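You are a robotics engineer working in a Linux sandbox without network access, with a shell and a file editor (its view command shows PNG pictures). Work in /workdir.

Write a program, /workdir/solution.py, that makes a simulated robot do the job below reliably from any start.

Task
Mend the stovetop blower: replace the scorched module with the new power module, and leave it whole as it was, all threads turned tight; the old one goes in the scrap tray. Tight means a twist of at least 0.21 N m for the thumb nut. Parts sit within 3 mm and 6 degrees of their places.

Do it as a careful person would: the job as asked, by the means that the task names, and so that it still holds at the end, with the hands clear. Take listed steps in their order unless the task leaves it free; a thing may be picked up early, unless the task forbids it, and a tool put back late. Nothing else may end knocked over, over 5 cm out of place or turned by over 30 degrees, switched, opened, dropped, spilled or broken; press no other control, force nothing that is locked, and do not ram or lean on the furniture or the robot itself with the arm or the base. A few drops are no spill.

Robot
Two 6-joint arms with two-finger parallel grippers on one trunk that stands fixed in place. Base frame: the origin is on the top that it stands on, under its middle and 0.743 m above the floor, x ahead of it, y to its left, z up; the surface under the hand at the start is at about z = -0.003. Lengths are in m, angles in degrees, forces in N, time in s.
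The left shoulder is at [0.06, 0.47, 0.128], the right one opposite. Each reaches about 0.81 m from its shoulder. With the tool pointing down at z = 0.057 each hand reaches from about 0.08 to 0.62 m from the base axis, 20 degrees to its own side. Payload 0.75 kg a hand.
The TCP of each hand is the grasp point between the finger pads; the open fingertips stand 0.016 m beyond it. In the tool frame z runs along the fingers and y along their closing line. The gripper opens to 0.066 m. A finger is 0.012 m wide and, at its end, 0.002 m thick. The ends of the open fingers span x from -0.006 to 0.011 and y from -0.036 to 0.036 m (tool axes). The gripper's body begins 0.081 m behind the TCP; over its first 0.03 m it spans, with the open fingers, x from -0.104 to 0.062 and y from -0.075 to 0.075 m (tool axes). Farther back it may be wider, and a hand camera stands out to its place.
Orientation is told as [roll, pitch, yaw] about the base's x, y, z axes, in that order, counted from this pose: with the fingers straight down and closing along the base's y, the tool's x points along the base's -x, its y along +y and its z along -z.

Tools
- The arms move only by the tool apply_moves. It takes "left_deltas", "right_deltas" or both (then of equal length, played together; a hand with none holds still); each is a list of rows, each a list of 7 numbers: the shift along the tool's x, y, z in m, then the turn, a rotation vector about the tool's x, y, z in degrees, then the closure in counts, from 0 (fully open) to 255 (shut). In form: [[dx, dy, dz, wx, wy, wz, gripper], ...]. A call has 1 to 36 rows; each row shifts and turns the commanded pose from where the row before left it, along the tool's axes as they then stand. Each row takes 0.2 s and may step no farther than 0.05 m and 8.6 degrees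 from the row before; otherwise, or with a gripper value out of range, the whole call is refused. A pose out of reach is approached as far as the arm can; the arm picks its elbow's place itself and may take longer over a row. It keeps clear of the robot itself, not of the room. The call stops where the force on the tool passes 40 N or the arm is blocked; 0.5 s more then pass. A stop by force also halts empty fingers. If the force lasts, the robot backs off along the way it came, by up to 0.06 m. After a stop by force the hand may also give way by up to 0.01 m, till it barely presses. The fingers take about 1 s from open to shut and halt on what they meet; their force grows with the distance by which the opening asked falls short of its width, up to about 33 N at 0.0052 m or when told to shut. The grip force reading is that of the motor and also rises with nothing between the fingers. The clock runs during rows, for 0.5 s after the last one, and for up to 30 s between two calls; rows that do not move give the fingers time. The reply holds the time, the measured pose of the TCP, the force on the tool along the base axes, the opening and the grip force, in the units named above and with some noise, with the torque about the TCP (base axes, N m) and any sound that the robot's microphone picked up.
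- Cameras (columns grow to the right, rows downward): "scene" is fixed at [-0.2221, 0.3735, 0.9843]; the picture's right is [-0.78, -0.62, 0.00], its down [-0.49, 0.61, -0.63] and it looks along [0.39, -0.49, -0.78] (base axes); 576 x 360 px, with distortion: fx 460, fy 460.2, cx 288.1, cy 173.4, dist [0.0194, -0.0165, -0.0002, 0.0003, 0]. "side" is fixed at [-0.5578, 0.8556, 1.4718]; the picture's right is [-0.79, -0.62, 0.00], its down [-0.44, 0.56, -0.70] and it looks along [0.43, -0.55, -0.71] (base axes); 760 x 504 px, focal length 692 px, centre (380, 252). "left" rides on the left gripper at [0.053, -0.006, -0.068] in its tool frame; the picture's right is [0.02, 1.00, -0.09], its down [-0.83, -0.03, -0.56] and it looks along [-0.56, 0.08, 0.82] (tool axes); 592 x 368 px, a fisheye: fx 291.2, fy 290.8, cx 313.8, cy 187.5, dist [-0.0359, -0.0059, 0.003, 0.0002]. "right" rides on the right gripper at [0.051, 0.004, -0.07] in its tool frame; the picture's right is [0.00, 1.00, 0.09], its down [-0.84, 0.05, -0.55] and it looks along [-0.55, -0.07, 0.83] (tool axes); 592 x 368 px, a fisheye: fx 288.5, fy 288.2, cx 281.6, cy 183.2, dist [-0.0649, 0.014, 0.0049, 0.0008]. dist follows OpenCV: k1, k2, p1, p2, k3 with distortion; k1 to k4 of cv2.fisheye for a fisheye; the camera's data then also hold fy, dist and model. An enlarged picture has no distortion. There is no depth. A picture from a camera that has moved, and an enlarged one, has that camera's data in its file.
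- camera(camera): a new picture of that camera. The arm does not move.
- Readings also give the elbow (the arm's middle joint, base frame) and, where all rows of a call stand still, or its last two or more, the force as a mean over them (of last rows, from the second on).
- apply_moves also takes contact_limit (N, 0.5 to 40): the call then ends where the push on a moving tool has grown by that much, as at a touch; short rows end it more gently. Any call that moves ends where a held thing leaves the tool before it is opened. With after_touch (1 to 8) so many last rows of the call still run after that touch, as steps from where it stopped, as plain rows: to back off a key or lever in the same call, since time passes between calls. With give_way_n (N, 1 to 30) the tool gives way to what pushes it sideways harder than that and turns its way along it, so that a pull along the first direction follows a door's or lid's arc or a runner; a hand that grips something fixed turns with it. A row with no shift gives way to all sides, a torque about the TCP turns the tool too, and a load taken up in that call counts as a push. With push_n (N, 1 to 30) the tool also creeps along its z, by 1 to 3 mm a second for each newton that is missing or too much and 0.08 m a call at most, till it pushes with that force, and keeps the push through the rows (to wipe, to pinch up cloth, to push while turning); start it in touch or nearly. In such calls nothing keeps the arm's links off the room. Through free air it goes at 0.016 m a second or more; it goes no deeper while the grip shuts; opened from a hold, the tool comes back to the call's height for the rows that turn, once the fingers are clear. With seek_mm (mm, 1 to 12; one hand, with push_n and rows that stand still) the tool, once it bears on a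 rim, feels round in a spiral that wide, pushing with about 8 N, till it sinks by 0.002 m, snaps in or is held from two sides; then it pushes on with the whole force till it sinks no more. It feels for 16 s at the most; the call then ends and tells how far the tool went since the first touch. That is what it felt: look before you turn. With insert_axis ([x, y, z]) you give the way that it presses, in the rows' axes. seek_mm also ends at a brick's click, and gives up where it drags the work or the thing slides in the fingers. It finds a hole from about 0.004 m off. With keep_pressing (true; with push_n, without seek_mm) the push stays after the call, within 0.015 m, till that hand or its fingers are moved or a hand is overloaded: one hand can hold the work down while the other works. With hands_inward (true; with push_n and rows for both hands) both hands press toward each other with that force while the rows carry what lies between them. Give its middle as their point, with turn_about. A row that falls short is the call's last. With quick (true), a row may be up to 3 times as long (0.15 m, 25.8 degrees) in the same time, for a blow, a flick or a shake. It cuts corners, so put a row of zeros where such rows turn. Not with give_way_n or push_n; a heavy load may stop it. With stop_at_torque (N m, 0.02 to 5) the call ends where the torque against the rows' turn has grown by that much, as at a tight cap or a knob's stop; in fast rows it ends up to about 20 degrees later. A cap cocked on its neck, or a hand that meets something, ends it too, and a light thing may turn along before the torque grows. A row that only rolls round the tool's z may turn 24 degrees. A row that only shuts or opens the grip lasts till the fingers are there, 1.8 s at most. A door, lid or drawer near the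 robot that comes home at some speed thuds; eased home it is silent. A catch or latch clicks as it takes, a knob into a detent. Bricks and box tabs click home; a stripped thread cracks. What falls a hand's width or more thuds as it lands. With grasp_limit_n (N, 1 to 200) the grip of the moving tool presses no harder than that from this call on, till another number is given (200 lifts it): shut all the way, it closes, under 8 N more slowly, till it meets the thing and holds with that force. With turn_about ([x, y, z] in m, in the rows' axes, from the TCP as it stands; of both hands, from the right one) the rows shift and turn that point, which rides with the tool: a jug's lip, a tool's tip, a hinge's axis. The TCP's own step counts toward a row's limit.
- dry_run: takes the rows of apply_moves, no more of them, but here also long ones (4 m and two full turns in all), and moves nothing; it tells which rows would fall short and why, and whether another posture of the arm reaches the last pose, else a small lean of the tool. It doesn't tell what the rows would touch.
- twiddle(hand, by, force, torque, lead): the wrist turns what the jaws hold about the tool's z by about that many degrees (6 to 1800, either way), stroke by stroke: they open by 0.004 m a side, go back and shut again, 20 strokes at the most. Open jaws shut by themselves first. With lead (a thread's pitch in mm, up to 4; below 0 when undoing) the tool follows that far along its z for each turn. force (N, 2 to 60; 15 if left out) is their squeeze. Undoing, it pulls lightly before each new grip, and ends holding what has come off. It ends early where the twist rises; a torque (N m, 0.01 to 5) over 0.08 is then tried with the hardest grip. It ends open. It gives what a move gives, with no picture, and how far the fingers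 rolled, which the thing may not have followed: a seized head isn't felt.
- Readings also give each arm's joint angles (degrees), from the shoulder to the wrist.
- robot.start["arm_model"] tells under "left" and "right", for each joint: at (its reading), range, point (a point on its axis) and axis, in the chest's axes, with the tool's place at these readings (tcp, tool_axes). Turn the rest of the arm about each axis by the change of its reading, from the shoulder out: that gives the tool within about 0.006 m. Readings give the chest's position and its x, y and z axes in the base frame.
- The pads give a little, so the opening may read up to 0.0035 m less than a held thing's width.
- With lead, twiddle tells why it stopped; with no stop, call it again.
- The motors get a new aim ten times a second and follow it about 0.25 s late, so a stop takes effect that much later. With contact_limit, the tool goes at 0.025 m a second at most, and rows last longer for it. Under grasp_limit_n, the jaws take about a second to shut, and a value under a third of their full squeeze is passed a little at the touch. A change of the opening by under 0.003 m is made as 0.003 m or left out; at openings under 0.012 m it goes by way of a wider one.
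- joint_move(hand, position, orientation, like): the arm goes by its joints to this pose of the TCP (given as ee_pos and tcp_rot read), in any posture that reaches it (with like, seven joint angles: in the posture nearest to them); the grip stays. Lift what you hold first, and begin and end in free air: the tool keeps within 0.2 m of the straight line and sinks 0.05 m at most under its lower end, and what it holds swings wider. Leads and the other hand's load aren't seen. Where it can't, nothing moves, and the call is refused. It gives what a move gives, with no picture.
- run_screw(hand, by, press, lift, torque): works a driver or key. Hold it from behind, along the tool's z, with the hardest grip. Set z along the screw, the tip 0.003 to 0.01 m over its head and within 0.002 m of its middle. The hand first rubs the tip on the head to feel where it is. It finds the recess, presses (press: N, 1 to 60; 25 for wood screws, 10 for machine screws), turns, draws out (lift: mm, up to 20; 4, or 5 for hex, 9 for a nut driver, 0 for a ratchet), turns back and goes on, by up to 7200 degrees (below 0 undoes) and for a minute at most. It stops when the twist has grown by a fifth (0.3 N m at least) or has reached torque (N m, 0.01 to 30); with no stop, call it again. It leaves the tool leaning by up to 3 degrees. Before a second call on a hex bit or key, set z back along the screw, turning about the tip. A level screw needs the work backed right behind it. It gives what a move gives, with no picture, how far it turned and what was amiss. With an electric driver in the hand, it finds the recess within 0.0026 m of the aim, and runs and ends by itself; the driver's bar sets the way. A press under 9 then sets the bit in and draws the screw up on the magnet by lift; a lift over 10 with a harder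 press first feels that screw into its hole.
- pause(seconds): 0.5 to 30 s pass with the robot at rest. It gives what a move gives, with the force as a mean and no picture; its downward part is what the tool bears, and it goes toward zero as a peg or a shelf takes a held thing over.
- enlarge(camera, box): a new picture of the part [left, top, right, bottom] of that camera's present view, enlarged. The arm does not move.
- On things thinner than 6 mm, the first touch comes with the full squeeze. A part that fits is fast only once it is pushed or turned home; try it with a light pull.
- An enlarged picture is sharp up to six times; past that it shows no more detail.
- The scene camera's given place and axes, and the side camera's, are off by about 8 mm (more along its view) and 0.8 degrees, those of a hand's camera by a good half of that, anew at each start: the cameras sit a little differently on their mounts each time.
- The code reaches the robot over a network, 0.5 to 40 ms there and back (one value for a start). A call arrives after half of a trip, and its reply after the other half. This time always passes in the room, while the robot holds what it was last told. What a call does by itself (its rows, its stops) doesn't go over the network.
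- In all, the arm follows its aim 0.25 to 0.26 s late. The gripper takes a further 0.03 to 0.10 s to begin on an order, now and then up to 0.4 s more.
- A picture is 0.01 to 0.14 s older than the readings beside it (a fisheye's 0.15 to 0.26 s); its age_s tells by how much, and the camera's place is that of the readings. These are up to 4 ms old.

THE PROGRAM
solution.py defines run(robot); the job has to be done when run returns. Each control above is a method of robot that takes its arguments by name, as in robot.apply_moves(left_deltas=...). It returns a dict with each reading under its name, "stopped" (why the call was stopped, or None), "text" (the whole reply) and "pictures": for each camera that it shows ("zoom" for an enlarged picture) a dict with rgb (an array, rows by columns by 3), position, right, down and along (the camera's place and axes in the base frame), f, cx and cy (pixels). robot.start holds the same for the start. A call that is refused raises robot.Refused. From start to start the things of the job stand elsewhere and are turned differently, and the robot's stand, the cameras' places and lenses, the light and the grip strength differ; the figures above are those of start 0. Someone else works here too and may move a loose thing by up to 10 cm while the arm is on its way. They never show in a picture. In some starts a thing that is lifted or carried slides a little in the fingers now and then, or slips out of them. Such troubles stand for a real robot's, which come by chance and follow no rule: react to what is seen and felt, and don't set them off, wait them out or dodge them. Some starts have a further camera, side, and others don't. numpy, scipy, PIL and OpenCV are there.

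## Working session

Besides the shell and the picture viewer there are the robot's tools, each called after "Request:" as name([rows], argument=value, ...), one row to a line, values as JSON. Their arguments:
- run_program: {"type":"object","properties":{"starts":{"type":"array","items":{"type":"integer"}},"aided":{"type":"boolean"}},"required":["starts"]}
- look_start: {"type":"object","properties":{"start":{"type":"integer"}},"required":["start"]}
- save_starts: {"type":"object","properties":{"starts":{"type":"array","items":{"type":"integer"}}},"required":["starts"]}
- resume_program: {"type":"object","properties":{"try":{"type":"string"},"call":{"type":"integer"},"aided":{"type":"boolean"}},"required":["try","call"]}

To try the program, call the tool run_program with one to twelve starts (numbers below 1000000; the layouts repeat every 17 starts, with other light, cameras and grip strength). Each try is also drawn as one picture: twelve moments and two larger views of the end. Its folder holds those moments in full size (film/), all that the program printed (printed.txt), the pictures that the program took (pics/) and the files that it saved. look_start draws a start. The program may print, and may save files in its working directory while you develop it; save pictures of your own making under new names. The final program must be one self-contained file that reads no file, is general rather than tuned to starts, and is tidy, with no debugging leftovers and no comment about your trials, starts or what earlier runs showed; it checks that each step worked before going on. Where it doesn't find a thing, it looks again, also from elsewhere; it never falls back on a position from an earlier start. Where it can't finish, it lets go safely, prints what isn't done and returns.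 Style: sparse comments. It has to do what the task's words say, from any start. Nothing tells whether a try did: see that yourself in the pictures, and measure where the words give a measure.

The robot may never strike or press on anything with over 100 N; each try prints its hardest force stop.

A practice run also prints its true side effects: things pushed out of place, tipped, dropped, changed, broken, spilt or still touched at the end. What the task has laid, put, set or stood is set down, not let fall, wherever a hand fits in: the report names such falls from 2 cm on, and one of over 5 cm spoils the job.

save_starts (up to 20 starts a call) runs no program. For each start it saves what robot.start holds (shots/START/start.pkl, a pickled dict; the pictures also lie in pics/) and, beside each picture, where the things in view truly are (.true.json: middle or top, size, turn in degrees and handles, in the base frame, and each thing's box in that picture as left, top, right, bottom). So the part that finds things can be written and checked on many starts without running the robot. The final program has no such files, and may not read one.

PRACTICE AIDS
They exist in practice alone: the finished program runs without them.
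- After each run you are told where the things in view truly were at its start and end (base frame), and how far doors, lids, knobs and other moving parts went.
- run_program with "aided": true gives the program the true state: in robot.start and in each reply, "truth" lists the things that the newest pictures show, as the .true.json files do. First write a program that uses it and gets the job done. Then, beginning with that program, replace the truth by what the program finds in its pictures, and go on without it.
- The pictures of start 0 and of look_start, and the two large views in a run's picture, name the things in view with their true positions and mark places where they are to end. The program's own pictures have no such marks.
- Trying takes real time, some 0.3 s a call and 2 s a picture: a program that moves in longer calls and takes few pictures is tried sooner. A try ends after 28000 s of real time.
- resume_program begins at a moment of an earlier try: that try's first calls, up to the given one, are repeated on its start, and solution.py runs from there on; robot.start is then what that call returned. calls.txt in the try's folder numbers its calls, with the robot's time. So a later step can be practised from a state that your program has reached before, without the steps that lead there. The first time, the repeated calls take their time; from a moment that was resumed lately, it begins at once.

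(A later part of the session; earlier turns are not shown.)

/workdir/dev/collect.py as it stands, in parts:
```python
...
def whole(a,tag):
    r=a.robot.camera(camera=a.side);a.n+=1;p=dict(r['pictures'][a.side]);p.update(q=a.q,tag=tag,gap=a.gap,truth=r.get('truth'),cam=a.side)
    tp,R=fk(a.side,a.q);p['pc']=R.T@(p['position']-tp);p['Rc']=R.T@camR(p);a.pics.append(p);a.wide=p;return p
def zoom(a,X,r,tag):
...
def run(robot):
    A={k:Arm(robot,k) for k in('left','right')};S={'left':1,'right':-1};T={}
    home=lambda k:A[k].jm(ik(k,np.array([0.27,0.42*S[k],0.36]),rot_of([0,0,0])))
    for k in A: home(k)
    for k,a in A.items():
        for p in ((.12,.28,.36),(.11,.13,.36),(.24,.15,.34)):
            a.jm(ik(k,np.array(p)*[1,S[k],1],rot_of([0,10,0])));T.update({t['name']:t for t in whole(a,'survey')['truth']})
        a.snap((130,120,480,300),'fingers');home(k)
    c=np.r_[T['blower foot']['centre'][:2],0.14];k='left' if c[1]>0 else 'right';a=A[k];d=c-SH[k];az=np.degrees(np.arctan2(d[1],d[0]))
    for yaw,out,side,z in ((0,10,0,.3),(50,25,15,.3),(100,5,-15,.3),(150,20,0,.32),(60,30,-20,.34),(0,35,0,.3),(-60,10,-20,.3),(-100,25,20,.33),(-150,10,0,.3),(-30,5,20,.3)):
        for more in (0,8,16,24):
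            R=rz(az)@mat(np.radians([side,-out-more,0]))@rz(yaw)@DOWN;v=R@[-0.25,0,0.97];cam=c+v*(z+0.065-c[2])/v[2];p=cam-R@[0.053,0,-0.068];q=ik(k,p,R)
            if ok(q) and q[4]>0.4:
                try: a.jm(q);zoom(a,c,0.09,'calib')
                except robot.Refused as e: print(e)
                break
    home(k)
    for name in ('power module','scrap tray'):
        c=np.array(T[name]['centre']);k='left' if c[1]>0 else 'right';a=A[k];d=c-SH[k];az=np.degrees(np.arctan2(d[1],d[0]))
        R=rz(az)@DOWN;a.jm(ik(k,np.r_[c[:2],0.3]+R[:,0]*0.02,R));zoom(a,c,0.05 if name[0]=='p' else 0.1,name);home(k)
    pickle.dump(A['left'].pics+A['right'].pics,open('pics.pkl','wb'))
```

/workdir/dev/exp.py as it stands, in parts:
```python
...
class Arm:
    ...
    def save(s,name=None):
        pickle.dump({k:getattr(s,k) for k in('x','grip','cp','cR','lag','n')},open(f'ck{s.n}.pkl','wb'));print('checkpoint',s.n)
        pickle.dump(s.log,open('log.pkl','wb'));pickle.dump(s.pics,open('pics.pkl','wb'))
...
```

```bash
mkdir -p /workdir/dev/parts && cd /workdir
cat > dev/parts/1_geometry.py <<'E'
"""Mend the stovetop blower: strip it down, swap its module, and build it up again."""
import itertools

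import cv2
import numpy as np
from scipy.spatial import ConvexHull
from scipy.spatial.transform import Rotation

MM = 0.001
DEG = np.pi / 180


class Trouble(Exception):
    """A step that could not be done."""


# ---------------------------------------------------------------- poses

def pose(position=(0, 0, 0), rotation=None):
    T = np.eye(4)
    T[:3, 3] = position
    if rotation is not None:
        T[:3, :3] = rotation
    return T


def shift(x=0.0, y=0.0, z=0.0):
    return pose((x, y, z))


def turn(x=0.0, y=0.0, z=0.0):
    return pose(rotation=cv2.Rodrigues(np.array([x, y, z], float) * DEG)[0])


def inverse(T):
    return np.linalg.inv(T)


def apply(T, points):
    return np.asarray(points) @ T[:3, :3].T + T[:3, 3]


def nudge(T, step):
    """Shifts T and turns it about its own origin, both along the outer axes."""
    return pose(T[:3, 3] + step[:3], turn(*step[3:6])[:3, :3] @ T[:3, :3])


def offset(A, B):
    """The step that nudges A into B."""
    swing = Rotation.from_matrix(B[:3, :3] @ A[:3, :3].T).as_rotvec(degrees=True)
    return np.r_[B[:3, 3] - A[:3, 3], swing]


def raised(T, height):
    return shift(z=height) @ T


def heading(vector):
    return np.arctan2(vector[1], vector[0]) / DEG


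def length(vectors):
    return np.linalg.norm(vectors, axis=-1)


def unit(vectors):
    return vectors / (length(vectors)[..., None] + 1e-12)


# ---------------------------------------------------------------- shapes

def block(xs, ys, zs):
    return np.array(list(itertools.product(xs, ys, zs)), float)


def drum(x, y, radius, zs, sides=24):
    angles = np.arange(sides) * 2 * np.pi / sides
    return np.array([(x + radius * np.cos(a), y + radius * np.sin(a), z) for z in zs for a in angles])


def stitches(a, b, normal, other, spacing):
    """Rows of point, tangent and the two face normals along one edge."""
    count = max(1, round(length(b - a) / spacing))
    return [np.r_[a + (b - a) * (k + 0.5) / count, unit(b - a), normal, other] for k in range(count)]


class Shape:
    """Convex solids, with points along their edges."""

    def __init__(self, solids, edges):
        self.solids, self.edges = solids, edges

    @classmethod
    def build(cls, solids, holes=(), scale=1.0, spacing=2.5):
        hulls, edges = [], []
        for corners in solids:
            hull = ConvexHull(corners)
            planes = np.unique(hull.equations.round(5), axis=0)
            hulls.append((planes * [1, 1, 1, scale * MM], corners[hull.vertices] * scale * MM))
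            for i, k in np.ndindex(hull.neighbors.shape):
                j = hull.neighbors[i, k]
                normals = hull.equations[[i, j], :3]
                if i < j and normals[0] @ normals[1] < 0.9999:
                    edges += stitches(*corners[np.delete(hull.simplices[i], k)], *normals, spacing)
        for x, y, z, radius in holes:
            rim = drum(x, y, radius, [z], 20)
            for a, b in zip(rim, np.roll(rim, 1, 0)):
                edges += stitches(a, b, (0, 0, 1), (0, 0, 0), spacing)
        edges = np.array(edges)
        edges[:, :3] *= scale * MM
        return cls(hulls, edges)

    @classmethod
    def union(cls, shapes):
        return cls([s for shape in shapes for s in shape.solids], np.vstack([s.edges for s in shapes]))

    def at(self, T):
        back = inverse(T)
        edges = (self.edges.reshape(-1, 3) @ T[:3, :3].T).reshape(-1, 12)
        edges[:, :3] += T[:3, 3]
        return Shape([(planes @ back, apply(T, corners)) for planes, corners in self.solids], edges)

    def corners(self):
        return np.vstack([corners for _, corners in self.solids])

    def outline(self, eye):
        """Creases that face the eye, and the silhouettes of round faces."""
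        points, _, first, second = np.split(self.edges, 4, axis=1)
        facing = [((eye - points) * normal).sum(1) > 0 for normal in (first, second)]
        crease = (first * second).sum(1) < 0.7
        return self.edges[np.where(crease, facing[0] | facing[1], facing[0] ^ facing[1]), :6]

    def hides(self, eye, points, slack=-0.15 * MM):
        hidden = np.zeros(len(points), bool)
        for planes, _ in self.solids:
            rate = (points - eye) @ planes[:, :3].T + 1e-12
            cut = (slack - planes[:, :3] @ eye - planes[:, 3]) / rate
            hidden |= np.where(rate < 0, cut, 0).max(1) < np.where(rate > 0, cut, 1).min(1).clip(max=1)
        return hidden

    def distance(self, points, limit=0.03):
        for planes, corners in self.solids:
            near = ((points > corners.min(0) - limit) & (points < corners.max(0) + limit)).all(1)
            if near.any():
                limit = min(limit, (points[near] @ planes[:, :3].T + planes[:, 3]).max(1).min())
                if limit < 0:
                    break
        return limit

    def clearance(self, other, limit=0.03):
        limit = other.distance(self.edges[:, :3], limit)
        return limit if limit < 0 else self.distance(other.edges[:, :3], limit)


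E
cat > dev/parts/2_models.py <<'E'
# ---------------------------------------------------------------- the parts, in mm at scale 1

STUD_X, STUD_TOP = 50, 156.5
SEAT = {"foot": 0, "module": 78, "copper": 90, "sink": 98, "bracket": 136, "nut": 143}
SHAFT = shift(z=25) @ turn(x=90)
BLADE = ((9, 4), (25, 11), (48, 16), (64, 12), (70, 4))


def bores(z):
    return [(x, 0, z, 3.2) for x in (-STUD_X, STUD_X)]


def propeller(angle):
    blade = np.array([(r, side * w, t) for r, w in BLADE for side in (-1, 1) for t in (-1, 1)])
    blades = [apply(shift(z=37) @ turn(z=angle + 90 * k) @ turn(x=24), blade) for k in range(4)]
    return [apply(SHAFT, solid) for solid in blades + [drum(0, 0, 11, (30, 55), 16)]]


def model(kind, scale, angle=0.0):
    studs = (-STUD_X, STUD_X)
    if kind == "foot":
        rims = [block((-23, 23), (s * 21, s * 23), (78, 80)) for s in (-1, 1)]
        solids = [block((-55, 55), (-42, 42), (0, 9)), block((-62, 62), (-26, 26), (70, 78))]
        solids += rims + [apply(turn(z=90), rim) for rim in rims]
        solids += [np.vstack([drum(x, 0, 2.5, (78, STUD_TOP - 0.6), 16), drum(x, 0, 1.9, [STUD_TOP], 16)]) for x in studs]
        return Shape.build(solids, (), scale)
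    if kind == "module":
        return Shape.build([block((-20, 20), (-20, 20), (0, 12))], (), scale, 1.5)
    if kind == "copper":
        return Shape.build([block((-60, 60), (-20, 20), (0, 8))], bores(8), scale)
    if kind == "sink":
        fins = [block((x - 1.1, x + 1.1), (-25, 25), (6, 36)) for x in np.linspace(-39, 39, 9)]
        tubes = [drum(x, 0, 7, (6, 38)) for x in studs]
        return Shape.build([block((-62, 62), (-25, 25), (0, 6))] + fins + tubes, bores(38), scale, 4)
    if kind == "bracket":
        solids = [block((-60, 60), (-15, 15), (0, 7)), apply(SHAFT, drum(0, 0, 14, (-16, 27)))]
        return Shape.build(solids + propeller(angle), bores(7), scale)
    if kind == "nut":
        return Shape.build([drum(0, 0, 12.8, (5, 15), 36), drum(0, 0, 7, (0, 5))], [(0, 0, 15, 3)], scale)
    walls = [block((-62, 62), (s * 44.5, s * 47.5), (4, 24)) for s in (-1, 1)]
    walls += [block((s * 59, s * 62), (-47.5, 47.5), (4, 24)) for s in (-1, 1)]
    return Shape.build(walls + [block((-62, 62), (-47.5, 47.5), (0, 4))], spacing=5)


FINGER = Shape.build([np.vstack([block((-2.6, 7.8), (0, 1.5), [16.8]), block((-20, 21), (6, 26), [-36]),
                                 block((-27, 27), (8.5, 28), (-55, -72))])], spacing=4)
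PALM = Shape.build([block((-20, 20), (-50, 50), (-58, -73)), block((-33, 33), (-75, 75), (-75, -102)),
                    block((30, 66), (-22, 22), (-68, -125)), block((-110, -30), (-23, 23), (-93, -140)),
                    block((-35, 35), (-35, 35), (-100, -230))], spacing=8)
PAD = shift(2.6 * MM, 0, 16.8 * MM)


def fingers(gap):
    return Shape.union([FINGER.at(np.diag([1, side, 1, 1.0]) @ shift(y=gap / 2)) for side in (-1, 1)])


def hand(gap):
    return Shape.union([fingers(gap), PALM])


E
cat > dev/parts/3_vision.py <<'E'
# ---------------------------------------------------------------- vision

def camera_pose(picture):
    u, _, v = np.linalg.svd(np.column_stack([picture[k] for k in ("right", "down", "along")]))
    return pose(picture["position"], u @ v)


def pixels(lens, points):
    """Picture places of points that are given in the camera's own axes."""
    if lens.get("model") == "fisheye":
        radius = length(points[..., :2]) + 1e-12
        angle = np.arctan2(radius, points[..., 2]).clip(max=1.4)
        gain = angle * np.polyval([*lens["dist"][::-1], 1], angle ** 2) / radius
    else:
        gain = 1 / points[..., 2].clip(min=1e-4)
    return points[..., :2] * gain[..., None] * [lens["f"], lens.get("fy", lens["f"])] + [lens["cx"], lens["cy"]]


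def sample(image, places):
    return cv2.remap(image, places.astype("f4"), None, cv2.INTER_LINEAR, borderMode=cv2.BORDER_REPLICATE)


def tint(colour, image):
    """How well each pixel of a white-balanced plan view has this colour, from 0 to 1."""
    r, g, b = cv2.split(cv2.GaussianBlur(image, (0, 0), 1) + 6)
    warm, red = (r - b) / (r + b), (r - g) / (r + g)
    if colour == "brass":
        return np.clip(np.minimum(warm * 6 - 0.5, 3.6 - red * 8), 0, 1)
    if colour == "red":
        return np.clip(red * 8 - 1.6, 0, 1)
    level = (r + g + b) / 3
    level = level / (cv2.medianBlur((level / 2).clip(0, 255).astype("u1"), 101) * 2.0 + 1)
    if colour == "white":
        return np.clip(np.minimum(level * 5 - 5, 2 - abs(warm) * 8), 0, 1)
    return np.clip(3.2 - level * 3.2, 0, 1)


class View:
    """A hand camera's picture, with the joint angles at which it was taken."""

    def __init__(self, arm, picture):
        self.arm, self.q, self.gap, self.lens = arm, arm.q, arm.gap, picture
        self.mount = inverse(arm.forward(arm.q)) @ camera_pose(picture)
        image = np.asarray(picture["rgb"], "f4") / arm.white
        self.image = cv2.GaussianBlur(image * np.float32(130 / max(np.percentile(image, 80), 15)), (0, 0), 0.8)
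        self.size = np.array(image.shape[1::-1])

    def tool(self, errors=None):
        return self.arm.tool(self.q, errors)

    def camera(self, errors=None):
        return self.tool(errors) @ nudge(self.mount, (self.arm.errors if errors is None else errors)[11:17])

    def shows(self, points, covers=()):
        camera = self.camera()
        local = apply(inverse(camera), points)
        places = pixels(self.lens, local)
        shown = (places > 4).all(1) & (places < self.size - 5).all(1) & (unit(local)[:, 2] > 0.55)
        shown[shown] = ~fingers(self.gap).at(self.tool()).hides(camera[:3, 3], points[shown], self.arm.doubt)
        for cover in covers:
            shown[shown] = ~cover.hides(camera[:3, 3], points[shown])
        return shown

    def edges(self, shape, T, covers=()):
        """The shape's edge points and tangents that this picture can show."""
        edges = shape.outline(apply(inverse(T), self.camera()[:3, 3]))
        return edges[self.shows(apply(T, edges[:, :3]), [shape.at(T), *covers])]

    def trace(self, edges, relative, reach):
        """Seeks each edge across its direction; gives the places found, the normals and the strengths."""
        if not len(edges):
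            return np.zeros((0, 2)), np.zeros((0, 2)), np.zeros(0)
        places = pixels(self.lens, apply(relative, edges[:, :3]))
        along = unit(pixels(self.lens, apply(relative, edges[:, :3] + 1e-5 * edges[:, 3:])) - places)
        across = along[:, ::-1] * [1, -1]
        steps = np.arange(-reach - 2, reach + 3)
        line = places[:, None] + steps[:, None] * across[:, None]
        strips = [sample(self.image, line + k * along[:, None]) for k in (-2, 0, 2)]
        profile = sum(strips) / 3
        slope = length(profile[:, 2:] - profile[:, :-2])
        before, middle, after = slope[:, :-2], slope[:, 1:-1], slope[:, 2:]
        floor = 2.5 + 0.03 * length(profile[:, 2:-2]) + 0.7 * length(strips[2] - strips[0])[:, 2:-2]
        strength = (middle >= before) * (middle > after) * middle ** 2 / (middle ** 2 + floor ** 2)
        best = np.arange(len(edges)), (strength * middle ** 0.3 * np.exp(-(steps[2:-2] / reach) ** 2 * 1.5)).argmax(1)
        fraction = (after - before)[best] / (2 * (2 * middle - before - after)[best].clip(min=1e-3))
        return places + (steps[2:-2][best[1]] + fraction.clip(-0.5, 0.5))[:, None] * across, across, strength[best]

    def agreement(self, shape, T, covers=()):
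        """The share of the shape's edges that the picture has where they should be."""
        edges, relative = self.edges(shape, T, covers), inverse(self.camera()) @ T
        found, _, strength = self.trace(edges, relative, 3)
        miss = length(found - pixels(self.lens, apply(relative, edges[:, :3])))
        return (strength * np.exp(-(miss / 1.8) ** 2)).sum() / (len(edges) + 5)

    def plan(self, centre, half, cell):
        """The picture laid out on the level plane through centre, and that plane's points."""
        steps = np.arange(-half, half + 1) * cell
        grid = np.stack([*np.meshgrid(steps, steps), np.zeros((len(steps),) * 2)], -1) + centre
        camera = self.camera()
        blur = 0.4 * cell * self.lens["f"] / length(camera[:3, 3] - centre)
        image = cv2.GaussianBlur(self.image, (0, 0), blur) if blur > 0.6 else self.image
        return sample(image, pixels(self.lens, apply(inverse(camera), grid))), grid

    def match(self, shape, guesses, radius, covers=(), colour=None, keep=3):
        """Slides each guessed pose over the picture; gives the best (score, pose) pairs."""
        eye, corners = self.camera()[:3, 3], apply(guesses[0], shape.corners())
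        centre = np.r_[guesses[0][:2, 3], np.percentile(corners[:, 2], 60)]
        cell = float(np.clip(length(eye - centre) / 300, 0.5 * MM, MM))
        span = int(radius / cell)
        rim = int((length(corners - centre).max() * 1.2 + 0.01) / cell)
        image, _ = self.plan(centre, span + rim, cell)
        gy, gx = np.gradient(np.log(cv2.GaussianBlur(image, (0, 0), 0.7) + 25), axis=(0, 1))
        field = np.stack([(gx * gx - gy * gy).sum(-1), (2 * gx * gy).sum(-1)], -1)
        field /= (gx * gx + gy * gy).sum(-1)[..., None] + 0.04 ** 2
        hue = tint(colour, image).astype("f4") if colour else None
        results = []
        for T in guesses:
            placed = shape.at(T)
            edges = placed.outline(eye)
            near = radius < 0.06
            edges = edges[self.shows(edges[:, :3], [placed, *covers]) if near else ~placed.hides(eye, edges[:, :3])]
            rays = np.stack([edges[:, :3], edges[:, :3] + 1e-5 * edges[:, 3:]]) - eye
            spots = (eye - centre + rays * (centre - eye)[2] / rays[..., 2:].clip(max=-1e-3))[..., :2] / cell
            spots = spots[:, (abs(spots[0]) < rim - 1).all(1)]
            if spots.shape[1] < 15:
                continue
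            dx, dy = unit(spots[1] - spots[0]).T
            cells = (spots[0] + rim).round().astype("i4")
            stencil = np.zeros((2 * rim + 1, 2 * rim + 1, 2), "f4")
            np.add.at(stencil, (cells[:, 1], cells[:, 0]), np.c_[dy * dy - dx * dx, -2 * dx * dy] / len(cells))
            score = cv2.matchTemplate(field, stencil, cv2.TM_CCORR)
            if colour:
                patch = cv2.fillConvexPoly(np.zeros(stencil.shape[:2], "f4"), cv2.convexHull(cells), 1)
                score = (score + 0.1) * cv2.matchTemplate(hue, patch / patch.sum(), cv2.TM_CCORR) ** 2
            for _ in range(keep):
                _, top, _, spot = cv2.minMaxLoc(score)
                results.append((top, shift(*(np.array(spot) - span) * cell) @ T))
                cv2.circle(score, spot, max(5, span // 12), -1, -1)
        return sorted(results, key=lambda result: -result[0])[:keep]


def adjust(sightings, spread, reaches, start=None):
    """Fits values with the given prior spread so that the edges fall on those in the pictures.

    Each sighting is a view, its edges, and their pose in the camera as a function of the values.
    """
    spread = np.array(spread, float)
    values = np.zeros(len(spread)) if start is None else np.array(start, float)
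    for reach in reaches:
        rows, misses, weights = [], [], []
        for view, edges, relative in sightings:
            found, across, strength = view.trace(edges, relative(values), reach)
            trials = values + np.vstack([0 * spread, np.diag(spread) * 1e-3])
            gaps = np.array([((pixels(view.lens, apply(relative(v), edges[:, :3])) - found) * across).sum(1)
                             for v in trials])
            rows.append((gaps[1:] - gaps[0]).T * 1e3)
            misses.append(gaps[0])
            weights.append(strength ** 2 * 100 / (len(edges) + 50))
        rows, misses, weights = np.vstack(rows), np.concatenate(misses), np.concatenate(weights)
        step = np.zeros(len(spread))
        for _ in range(5):
            trust = weights / (1 + ((misses + rows @ step) / (0.45 * reach)) ** 2) ** 2 * (3 / reach) ** 2
            step = -np.linalg.solve(rows.T * trust @ rows + np.eye(len(spread)), rows.T * trust @ misses + values / spread)
        values = values + step * spread
    return values


def refine(views, shape, T, spread, covers=(), reaches=(8, 5, 3, 3, 3)):
    """The pose near T at which the shape fits the views, and how well it fits."""
    sightings = [(view, view.edges(shape, T, covers), lambda step, back=inverse(view.camera()): back @ nudge(T, step))
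                 for view in views]
    fitted = nudge(T, adjust(sightings, spread, reaches))
    return max(view.agreement(shape, fitted, covers) for view in views), fitted


def best_of(results):
    return max(results, key=lambda result: result[0], default=(0.0, None))


E
cat > dev/parts/4_arm.py <<'E'
# ---------------------------------------------------------------- arms

DOWN = turn(y=180)
UPPER_ARM, FOREARM, WRIST = np.array([0.05955, 0, 0.3]), 0.3, 0.1997
JOINT_LOW = np.array([-170, -95, 26, -120, 22, -171])
JOINT_HIGH = np.array([170, 66, 168, 120, 122, 171])
# base shift and tilt, joint offsets, camera shift and turn
ERROR_SPREAD = np.r_[[0.012] * 3, 0.3, 0.3, 2.5, 1, 1, 1.5, 1.5, 3, [0.006] * 3, [0.5] * 3]


class Kinematics:
    """One arm's geometry in degrees, with the errors that the pictures reveal."""

    def __init__(self, side):
        self.side, self.sign = side, 1 if side == "left" else -1
        self.shoulder = np.array([0.06, 0.47 * self.sign, 0.1281])
        self.errors = np.zeros(len(ERROR_SPREAD))
        self.doubt = 8 * MM

    def forward(self, q):
        upper = pose(self.shoulder) @ turn(z=q[0]) @ turn(y=q[1]) @ pose(UPPER_ARM)
        return upper @ turn(y=q[2]) @ shift(z=FOREARM) @ turn(z=q[3]) @ turn(y=q[4]) @ turn(z=q[5]) @ shift(z=WRIST)

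    def backward(self, T):
        wrist = T[:3, 3] - T[:3, 2] * WRIST - self.shoulder
        upper, crook = length(UPPER_ARM), np.arctan2(UPPER_ARM[0], UPPER_ARM[2])
        bend = np.arccos(np.clip((wrist @ wrist - upper ** 2 - FOREARM ** 2) / (2 * upper * FOREARM), -1, 1))
        lift = np.arctan2(length(wrist[:2]), wrist[2]) - np.arctan2(FOREARM * np.sin(bend), upper + FOREARM * np.cos(bend))
        rest = (turn(z=heading(wrist)) @ turn(y=(lift + bend) / DEG)).T @ T
        return np.array([heading(wrist), (lift - crook) / DEG, (bend + crook) / DEG, heading(rest[:2, 2]),
                         np.arccos(np.clip(rest[2, 2], -1, 1)) / DEG, heading([-rest[2, 0], rest[2, 1]])])

    def footing(self, errors):
        return pose(self.shoulder + errors[:3]) @ turn(*errors[3:5]) @ pose(-self.shoulder)

    def tool(self, q, errors=None):
        errors = self.errors if errors is None else errors
        return self.footing(errors) @ self.forward(q + errors[5:11])

    def joints(self, T):
        return self.backward(inverse(self.footing(self.errors)) @ T) - self.errors[5:11]

    def reaches(self, *poses):
        return all(((q > JOINT_LOW) & (q < JOINT_HIGH)).all() for q in map(self.joints, poses))


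E
cat > dev/off.py <<'E'
import glob,pickle,sys,time
from PIL import Image
for f in sorted(glob.glob('/workdir/dev/parts/[1-8]*.py')): exec(compile(open(f).read(),f,'exec'))
np.set_printoptions(suppress=True,linewidth=200)
def load(run):
    d=sorted(glob.glob('/workdir/runs/'+run))[-1];P=pickle.load(open(d+'/pics.pkl','rb'));A={k:Kinematics(k) for k in('left','right')};V=[];T={}
    for k,a in A.items():
        s=[p['rgb'][:150].reshape(-1,3) for p in P if p['cam']==k and p['tag']=='survey']
        a.white=np.ones(3,'f4')
        if s: s=np.vstack(s).astype('f4');s=s[s.mean(1)>np.median(s.mean(1))];a.white=np.median(s/s.mean(1)[:,None],0)
    for p in P:
        for t in p['truth'] or []: T[t['name']]=t
        if p['cam'] in A:
            a=A[p['cam']];a.q=np.degrees(p['q']);a.gap=p['gap'];v=View(a,p);v.tag=p['tag'];v.truth={t['name']:t for t in p['truth'] or []};V.append(v)
    return A,V,T
def tpose(t,z=None): return shift(*t['centre'][:2],t['foot_top_z'][0] if z is None else z)@turn(z=t['yaw'])
def paint(v,items,k=1.0,flip=False):
    im=cv2.resize((255*(v.image/255).clip(0,1)**0.75).astype('u1'),None,fx=k,fy=k,interpolation=cv2.INTER_CUBIC if k>1 else cv2.INTER_AREA)
    for P,col in items:
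        for u in (pixels(v.lens,apply(inverse(v.camera()),P))+.5)*k-.5:
            if abs(u).max()<1e4: cv2.circle(im,tuple((u*16).round().astype(int).tolist()),12,col,-1,cv2.LINE_AA,4)
    return im[::-1,::-1] if flip else im
def tile(ims,cols,out='/workdir/pics/m.png'):
    h=max(i.shape[0] for i in ims);w=max(i.shape[1] for i in ims);rows=(len(ims)+cols-1)//cols
    m=np.zeros((h*rows,w*min(cols,len(ims)),3),'uint8')
    for k,i in enumerate(ims): m[h*(k//cols):h*(k//cols)+i.shape[0],w*(k%cols):w*(k%cols)+i.shape[1]]=i if i.ndim==3 else i[...,None]
    Image.fromarray(m).save(out)
RUNS=[d.split('/')[-1] for d in sorted(glob.glob('/workdir/runs/02[12]_*'))]
E
cat > dev/t.py <<'E'
from off import *
def whole(s):
    P=[model(k,s).at(shift(z=SEAT[k]*s*MM)) for k in('foot','copper','sink','bracket')]+[model('nut',s).at(shift(x*s*MM,0,144*s*MM)) for x in(-50,50)]
    return Shape.union(P),Shape.union(P[3:])
ims=[]
for run in RUNS[:2]:
    A,V,T=load(run);f=T['blower foot'];s=f['size'][2]/.1565;W,top=whole(s);T0=tpose(f)
    for i,v in enumerate([v for v in V if v.tag=='calib']):
        t=time.time();m=v.match(top,[raised(T0@turn(z=y),z) for y in(-4,0,4) for z in(-.01,0,.01)],0.04)
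        t1=time.time();sc,F=best_of([refine([v],W.at(shift(z=-.15)),M@shift(z=.15),[.01]*3+[3]*3) for _,M in m]);F=F@shift(z=-.15)
        print(run,[round(a,2) for a,_ in m],round(sc,2),(offset(T0,F)*[1e3,1e3,1e3,1,1,1]).round(1),round(t1-t,2),round(time.time()-t1,2))
        if i in(1,4,7):ims.append(paint(v,[(apply(F,v.edges(W,F)[:,:3]),(0,255,0))],1.1))
tile(ims,3)
E
cd dev && python t.py
```

```text
021_start17 [0.58, 0.5, 0.36] 0.51 [ 22.4 -18.8   0.7  -1.   -3.6   1.6] 0.1 0.12
021_start17 [0.34, 0.32, 0.31] 0.33 [ 16.6 -30.1  13.9  -1.2   1.    0.6] 0.07 0.12
021_start17 [0.53, 0.41, 0.34] 0.46 [19.9 -2.6 -7.9  1.2 -1.3  3.3] 0.1 0.1
021_start17 [0.5, 0.43, 0.42] 0.49 [ 20.7 -11.2   3.   -1.4  -2.5   2.9] 0.1 0.11
021_start17 [0.41, 0.4, 0.26] 0.45 [ 25.2  11.5 -16.5   2.4  -1.9   2.6] 0.07 0.12
021_start17 [0.48, 0.45, 0.44] 0.38 [ 27.5 -13.5   7.2   0.2  -0.4  -2.3] 0.07 0.12
021_start17 [0.37, 0.35, 0.34] 0.38 [ 17.7  -3.8 -14.5   1.7  -0.4   1.2] 0.08 0.13
021_start17 [0.38, 0.31, 0.31] 0.37 [  8.8 -29.9  14.   -1.6  -0.6  -0. ] 0.08 0.12
021_start17 [0.47, 0.36, 0.34] 0.46 [ 15.8 -12.7  -0.8  -0.5  -1.5   1.4] 0.11 0.11
021_start17 [0.49, 0.45, 0.38] 0.43 [ 15.2 -25.9   9.5  -2.1  -1.5   1.7] 0.1 0.12
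021_start23 [0.48, 0.41, 0.35] 0.5 [-15.9 -13.7   5.8   0.3  -0.2  -3.5] 0.09 0.11
021_start23 [0.46, 0.44, 0.37] 0.41 [-19.6 -11.    5.1  -1.7   0.5  -1.4] 0.07 0.12
021_start23 [0.55, 0.39, 0.39] 0.48 [ -6.7 -17.6  12.6  -2.7   1.6  -0.6] 0.1 0.1
021_start23 [0.51, 0.38, 0.3] 0.5 [ -4.  -10.6   7.3  -0.4  -0.7  -0.1] 0.09 0.11
021_start23 [0.4, 0.38, 0.37] 0.48 [ -4.  -11.2  18.7  -1.   -0.8  -1.5] 0.07 0.12
021_start23 [0.48, 0.42, 0.41] 0.5 [-11.2 -10.1  11.3  -1.2  -1.3  -3.6] 0.07 0.12
021_start23 [0.64, 0.5, 0.47] 0.5 [-1.8 -3.6 10.3 -0.2  0.4 -3.3] 0.08 0.13
021_start23 [0.48, 0.41, 0.37] 0.55 [-8.  -6.9  8.7 -0.9 -0.4 -3. ] 0.08 0.11
021_start23 [0.65, 0.51, 0.49] 0.58 [ -4.3 -14.7  10.1  -1.9   0.5  -2.9] 0.1 0.12
021_start23 [0.51, 0.49, 0.39] 0.53 [-13.   -6.4   5.6  -0.9   1.5  -0.9] 0.09 0.11
```

View /workdir/pics/m.png

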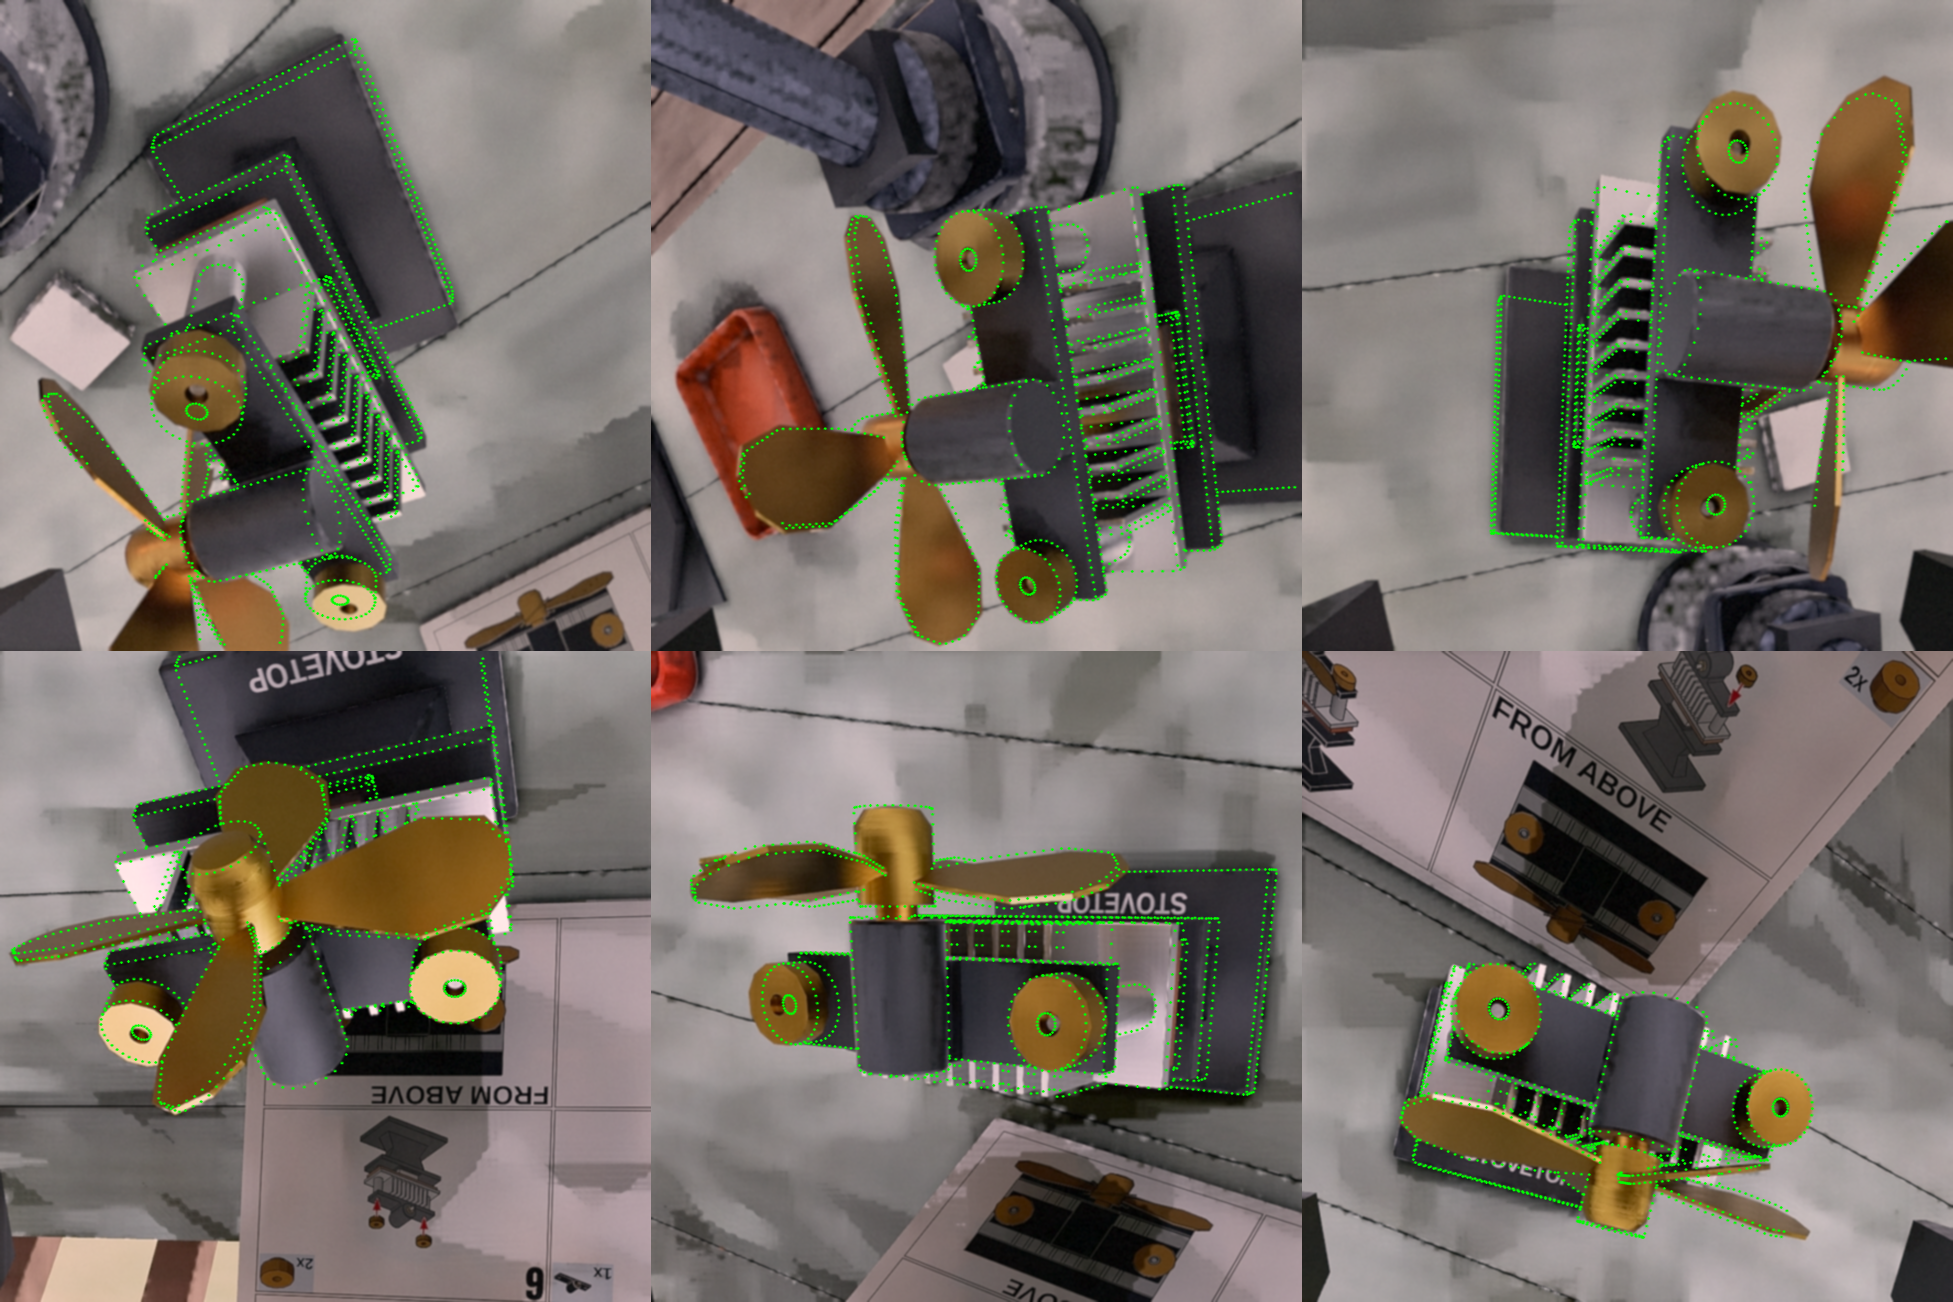

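```bash
cd /workdir && sed -i 's/block((-55, 55), (-42, 42), (0, 9))/block((-62, 62), (-42, 42), (0, 9))/' dev/parts/2_models.py && cat > dev/t.py <<'E'
from off import *
from scipy.optimize import least_squares
def seat(kind,s,x=0): return shift(x*s*MM,0,SEAT[kind]*s*MM)
def calib(arm,views,T,s):
    nut=model('nut',s);seats=[raised(seat('nut',s,x),MM) for x in(-50,50)]
    stack=[model(k,s).at(seat(k,s)) for k in('foot','module','copper','sink','bracket')]
    top=Shape.union([stack[-1]]+[nut.at(S) for S in seats]);body=Shape.union(stack);crown=[0,0,15*s*MM]
    blower=lambda v:nudge(T,[*v[17:20],0,0,v[20]])@np.diag([1+v[21]]*3+[1])
    nutpose=lambda v,k:blower(v)@raised(seats[k],v[22+k])
    marks=[]
    for view in views:
        _,M=best_of(view.match(top,[raised(T@turn(z=y),z) for y in(-4,0,4) for z in(-.012,0,.012)],0.045))
        for k,S in enumerate(seats):
            cov=[stack[-1].at(M)]
            sc,N=best_of([refine([view],nut,N,[.003,.003,.006,1,1,.01],cov) for _,N in view.match(nut,[M@S],0.007,cov,keep=1)])
            if sc>0.45: marks.append((view,k,pixels(view.lens,apply(inverse(view.camera())@N,crown))))
    spread=np.r_[ERROR_SPREAD,.03,.03,.006,10,.05,.001,.001]
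    miss=lambda v:np.array([pixels(view.lens,apply(inverse(view.camera(v))@nutpose(v,k),crown))-u for view,k,u in marks])
    v=np.zeros(24)
    for soft in(100,5,2):
        w=1/np.hypot(1,length(miss(v))/soft)[:,None]
        v=spread*least_squares(lambda u:np.r_[(miss(u*spread)*w).ravel(),u],v/spread).x
    e=length(miss(v));v0=v;arm.errors=v[:17];arm.doubt=2*MM
    S=[]
    for view in views:
        nuts=[nut.at(nutpose(v,k)) for k in(0,1)]
        S.append((view,view.edges(body,blower(v),nuts),lambda u,view=view:inverse(view.camera(u))@blower(u)))
        for k in(0,1): S.append((view,view.edges(nut,nutpose(v,k),[body.at(blower(v))]),lambda u,view=view,k=k:inverse(view.camera(u))@nutpose(u,k)))
    v=adjust(S,spread,(6,5,4,3,3,3),v);arm.errors=v[:17]
    print(len(marks),np.median(e).round(2),e.max().round(1),'|',np.median(length(miss(v))).round(2),(v*np.r_[[1e3]*3,[1]*8,[1e3]*3,1,1,1,[1e3]*3,1,100,1e3,1e3]).round(1)[3:],np.round([view.agreement(body,blower(v),nuts) for view in views],2)[[0,3,6]])
    return blower(v),[nutpose(v,k) for k in(0,1)]
out=[]
for run in RUNS:
    A,V,T=load(run);f=T['blower foot'];s=f['size'][2]/.1565;T0=tpose(f);C=[v for v in V if v.tag=='calib']
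    print(run[9:],end=' ');B,N=calib(C[0].arm,C,T0,s);out.append((run,C[0].arm.side,C[0].arm.errors,s,B,N))
pickle.dump(out,open('cal.pkl','wb'))
E
cd dev && time python t.py
```

```text
17 20 2.31 18.4 | 1.79 [ 0.8 -0.6  0.5 -1.1  0.8 -4.4  0.8  1.2  3.8 -1.3  1.5  0.2 -0.3  0.1 -8.2 -6.8 -0.8  0.2  0.4 -0.5  0.8] [0.17 0.34 0.4 ]
23 19 4.69 34.1 | 3.39 [ 0.   0.1 -0.1  0.9  1.8  1.8 -0.  -3.1  2.  -1.7 -1.3 -0.4 -0.9 -0.   0.6  1.2 -3.7  1.7  3.1 -0.5  1.4] [0.14 0.32 0.41]
28 20 4.11 20.2 | 4.56 [-0.3  0.7  0.1  0.2  1.  -2.3 -0.2 -1.8  8.  -4.6  2.  -1.  -0.5 -0.   1.2 -4.9 -0.3  0.1 -0.6  1.7 -1.2] [0.18 0.39 0.44]
31 20 3.85 18.5 | 4.11 [ 1.1 -0.3  0.1 -1.   0.4  3.6  1.2  3.9  2.5 -3.   1.   0.1 -0.4  0.1  1.   3.2  0.3 -1.6 -0.7 -1.2  1.2] [0.26 0.34 0.45]
18 19 3.53 18.8 | 3.13 [-0.9  0.7 -0.3 -1.7 -0.1  3.4  0.1 -1.3  8.2 -1.3 -4.4 -0.3 -0.8 -0.  -2.9  5.  -0.8  2.4  3.4  1.8 -1. ] [0.23 0.45 0.28]
19 19 3.23 17.9 | 3.12 [-0.4  0.3  0.  -0.9  1.4  0.6 -2.3 -0.7  9.3 -2.4 -9.  -0.9 -0.3 -0.   1.5 -0.6 -0.6  1.4 -1.4  1.   1.5] [0.19 0.41 0.32]
21 20 4.0 33.6 | 2.33 [-0.7 -0.1 -0.1 -0.8  1.5  1.4 -1.7 -3.8 -0.9 -2.  -0.5 -0.4  0.3 -0.1 -0.1  0.3 -1.2  0.6 -0.7  1.2  0.6] [0.16 0.31 0.35]
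22 20 3.15 25.4 | 2.96 [ 0.3  0.3 -0.3 -1.   0.7  1.6 -1.8  2.  -1.7  1.  -0.5 -0.  -0.   0.1  4.5  4.9  1.6  0.7 -3.3  0.9  1.8] [0.17 0.39 0.16]
24 19 2.53 26.2 | 2.4 [ 0.3  0.3  0.2 -0.9  1.3 -0.6 -0.2  0.2 -4.5  3.4 -8.7 -0.3  0.  -0.  -2.4  0.5 -0.3 -1.4  0.2  0.8 -0. ] [0.15 0.33 0.43]
25 20 3.68 25.3 | 1.97 [  0.1   0.1  -0.4   0.5   2.1   3.4  -3.3   5.5   8.9  -2.  -12.4   0.6  -0.4   0.1   9.8   2.2  -2.8   0.1   2.6  -0.4   1. ] [0.17 0.27 0.38]
26 19 3.26 17.2 | 2.87 [-0.5  0.2  0.2  0.2  1.1  0.  -2.3  1.4  3.3 -4.3  1.3 -0.6 -1.1  0.   3.3  1.  -2.5 -0.4  0.   1.5 -1.1] [0.22 0.36 0.32]
27 20 3.25 18.5 | 1.29 [ 1.1 -0.2 -0.  -1.2  0.5 -1.2 -1.8 -1.8 -1.6  0.7 11.   1.  -0.6 -0.1  3.9 -0.8  1.  -0.5 -4.4 -0.6  1.8] [0.16 0.21 0.39]
29 20 3.05 16.1 | 3.71 [-0.7  0.1 -0.3 -0.1  1.2  0.6  0.9 -0.9  1.9 -1.   2.4  0.4 -1.1 -0.  -5.4  0.9 -1.7  1.8 -0.3 -0.5 -0.1] [0.24 0.4  0.36]
30 20 1.88 10.2 | 1.31 [ 0.3 -0.4  0.1 -0.5  0.8  1.4  1.4  1.7  5.3  1.7 -3.2  0.9 -0.4  0.1 -3.5  2.2  0.   0.3  0.8 -0.   1.2] [0.26 0.4  0.52]
32 17 2.53 19.5 | 1.5 [-0.9  0.5 -0.4 -1.6  0.1  5.4 -1.   0.1 -1.3 -3.9 -1.1  0.3 -0.6  0.  -5.9  6.3 -0.1  1.5  0.  -0.5  1.1] [0.2  0.33 0.42]
33 20 3.81 24.2 | 4.71 [ 0.1 -0.2  0.2  0.   1.8 -3.1 -2.  -0.1 -5.2  0.3 -0.4 -0.   0.1 -0.  -2.3 -5.2 -1.4  0.2 -1.   1.2 -0.5] [0.09 0.28 0.4 ]
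real	0m56.006s
user	1m6.205s
sys	0m0.192s
```

```bash
cd /workdir/dev && cp t.py cal0.py && python - <<'E'
from off import *
A,V,T=load('021_start17')
for v in V[:16]: print(v.tag,(v.mount[:3,3]*1e3).round(1),v.lens.get('age_s'),v.q.round(0))
E
sed -i 's/^for run in RUNS:/for run in RUNS[:3]:/; s/e=length(miss(v));/e=length(miss(v));print(e.round(0));/' t.py && python t.py | grep -v '|'; head -12 ../runs/021_start17/calls.txt
```

```text
survey [ 45.7  -5.3 -64.9] 0.196 [-63. -21.  87. -10. 119. -68.]
survey [ 45.8  -5.4 -65.1] 0.193 [-76.   4.  60. -11. 119. -81.]
survey [ 46.   -5.2 -64.9] 0.173 [-56.  10.  56. -10. 119. -61.]
fingers [ 45.9  -5.2 -64.9] 0.183 [-56.  10.  56. -10. 119. -61.]
calib [ 45.8  -5.  -64.7] 0.191 [-80.  -3.  80.  -0.  94.  -0.]
calib [ 45.7  -5.2 -65. ] 0.173 [-110.  -18.   95.   25.   89.  -77.]
calib [ 45.7  -5.  -64.9] 0.171 [-67.   7.  73. -16.  99. -90.]
calib [ 45.7  -5.3 -65.1] 0.175 [ -81.  -11.   91.    0.   82. -151.]
calib [ 46.   -5.4 -65.2] 0.176 [-45. -25.  99. -33.  92. -30.]
calib [ 45.5  -5.  -65.3] 0.2 [-80. -42. 110.  -0.  79.  -0.]
calib [ 45.8  -5.3 -65. ] 0.202 [-56.   3.  72. -23. 104.  78.]
calib [ 45.6  -5.2 -65. ] 0.17 [-106.  -14.   95.   28.   86.   76.]
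calib [ 45.8  -5.3 -65.2] 0.202 [-80.  -1.  80.   0.  91. 150.]
calib [ 45.5  -5.2 -65.2] 0.196 [-98.   7.  71.  21. 103.  17.]
survey [ 45.4   8.  -70.2] 0.172 [ 63. -21.  87.  10. 119.  68.]
survey [ 45.5   8.  -70.7] 0.17 [ 76.   4.  60.  11. 119.  81.]
17 [16. 18.  1.  1.  6.  2.  1.  7.  2.  2.  0. 10.  2.  3.  1.  3.  1.  3.  2.  5.]
23 [34. 29.  7.  1.  2. 11.  9.  5.  1.  1. 11.  2.  2.  5.  5.  1.  2.  6.  3.]
28 [20. 17.  3.  0. 11.  7.  4.  3.  5.  5.  4.  0.  2.  2.  9.  2.  0.  3.  5. 10.]
1 1.4 s joint_move
2 3.1 s joint_move
3 4.8 s joint_move
4 4.8 s camera
5 6.0 s joint_move
6 6.0 s camera
7 7.1 s joint_move
8 7.1 s camera
9 7.2 s enlarge
10 8.7 s joint_move
11 10.4 s joint_move
12 10.4 s camera
```

```bash
cd /workdir/dev && cat > t.py <<'E'
from off import *
def clutter(views,z):
    maps=[]
    for view in views:
        image,grid=view.plan(np.array([0.25,0,z]),300,0.002);image,grid=image[:,140:460],grid[:,140:460]
        L=np.log(cv2.medianBlur(image,5)+15);k=np.ones((5,5))
        busy=cv2.morphologyEx(L.mean(-1),cv2.MORPH_GRADIENT,k)/0.5
        chroma=length(L-L.mean(-1,keepdims=True))/0.22
        seen=cv2.resize(view.shows(grid[2::5,2::5].reshape(-1,3)).reshape(120,-1).astype('u1'),image.shape[1::-1],interpolation=cv2.INTER_NEAREST)
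        seen=cv2.erode(seen,np.ones((9,9)))
        bad=((np.maximum(busy,chroma)>1)&(seen>0)).astype('u1')
        bad=cv2.morphologyEx(bad,cv2.MORPH_CLOSE,cv2.getStructuringElement(cv2.MORPH_ELLIPSE,(51,51)))
        maps.append((seen,bad,image))
    n=sum(m[0] for m in maps);free=sum(m[0]*(1-m[1]) for m in maps)
    mos=sum(m[2]*m[0][...,None] for m in maps)/np.maximum(n,1)[...,None]
    return n,free,mos
ims=[]
for run in RUNS:
    A,V,T=load(run);S=[v for v in V if v.tag=='survey'];t=time.time()
    n,free,mos=clutter(S,-0.005);im=mos.clip(0,255).astype('u1');im[(free==0)&(n>0),2]=255
    l=T['leaflet'];c=apply(tpose(l),block((-l['size'][0]/2,l['size'][0]/2),(-l['size'][1]/2,l['size'][1]/2),[0]))[[0,1,3,2],:2]
    cv2.polylines(im,[((c-[-0.07,-.6])/.002).astype('i4')],True,(255,255,0));ims.append(cv2.resize(im,None,fx=.72,fy=.72,interpolation=cv2.INTER_AREA))
    res=[]
    for name,kind,col,yaws in(('power module','module','white',range(0,90,10)),('scrap tray','tray','red',range(0,180,10))):
        sh=model(kind,1);c=[]
        for v in S: c+=v.match(sh,[shift(*v.camera()[:2,3],-0.005)@turn(z=y) for y in yaws],0.25,colour=col,keep=8)
        d=np.array([length(M[:2,3]-T[name]['centre'][:2]) for _,M in c]);sc=np.array([s for s,_ in c]);res.append((kind,sc[d<.05].max(initial=0).round(2),sc[d>.07].max().round(2)))
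    sh=model('nut',1);c=[]
    top=Shape.union([model('bracket',1).at(shift(z=.136))]+[sh.at(shift(x,0,.144)) for x in(-.05,.05)])
    for v in S:
        N=[M[:3,3] for s,M in v.match(sh,[shift(*v.camera()[:2,3],0.14)],0.2,colour='brass',keep=8) if s>0.08]
        for a,b in itertools.permutations(N,2):
            if .083<length(a-b)<.12:
                eye=v.camera()[:3,3];mid=eye+((a+b)/2+[0,0,.015]-eye)*.1/length(a-b)
                c+=v.match(top,[pose(mid)@turn(z=heading(a-b))@shift(z=-.159)],0.006,keep=1)
    d=np.array([length(offset(M,tpose(T['blower foot']))*[1,1,0,0,0,.003]) for _,M in c]);sc=np.array([s for s,_ in c]);res.append(('blower',sc[d<.06].round(2),sc[d>.06].max(initial=0).round(2)))
    print(run[9:],*[f'{a} {b} {c}' for a,b,c in res],round(time.time()-t,1))
tile(ims,8)
E
python t.py
```

```text
17 module 0.87 0.49 tray 0.61 0.43 blower [0.43 0.64 0.24 0.02 0.37 0.37] 0.4 5.5
23 module 0.83 0.58 tray 0.64 0.42 blower [0.47 0.25 0.33 0.27 0.24] 0.49 5.3
28 module 0.83 0.44 tray 0.57 0.43 blower [0.37 0.42 0.15 0.52] 0.44 5.1
31 module 0.92 0.4 tray 0.64 0.01 blower [0.38 0.52] 0.45 5.0
18 module 0.99 0.44 tray 0.66 0.0 blower [0.46 0.17] 0.26 4.9
19 module 0.94 0.42 tray 0.56 0.0 blower [0.51 0.59] 0.47 4.9
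21 module 0.96 0.4 tray 0.61 0.0 blower [0.22 0.51] 0.49 5.0
22 module 1.01 0.42 tray 0.61 0.36 blower [0.41 0.53 0.42 0.2 ] 0.3 5.0
24 module 0.84 0.47 tray 0.55 0.0 blower [0.43 0.52] 0.55 5.2
25 module 0.82 0.34 tray 0.55 0.0 blower [0.45 0.21 0.57 0.23 0.2  0.19 0.45 0.58 0.38] 0.53 5.5
26 module 0.95 0.5 tray 0.62 0.02 blower [0.29 0.44 0.35 0.39 0.3 ] 0.53 5.4
27 module 0.82 0.47 tray 0.53 0.0 blower [0.51 0.51 0.21] 0.43 5.1
29 module 0.81 0.4 tray 0.66 0.09 blower [0.53 0.56] 0.39 5.3
30 module 0.91 0.47 tray 0.63 0.02 blower [0.52 0.57] 0.66 5.2
32 module 0.63 0.44 tray 0.62 0.0 blower [0.29 0.34 0.41] 0.52 5.2
33 module 0.67 0.45 tray 0.59 0.4 blower [0.54 0.24 0.55 0.16 0.36 0.17 0.46] 0.63 5.2
```

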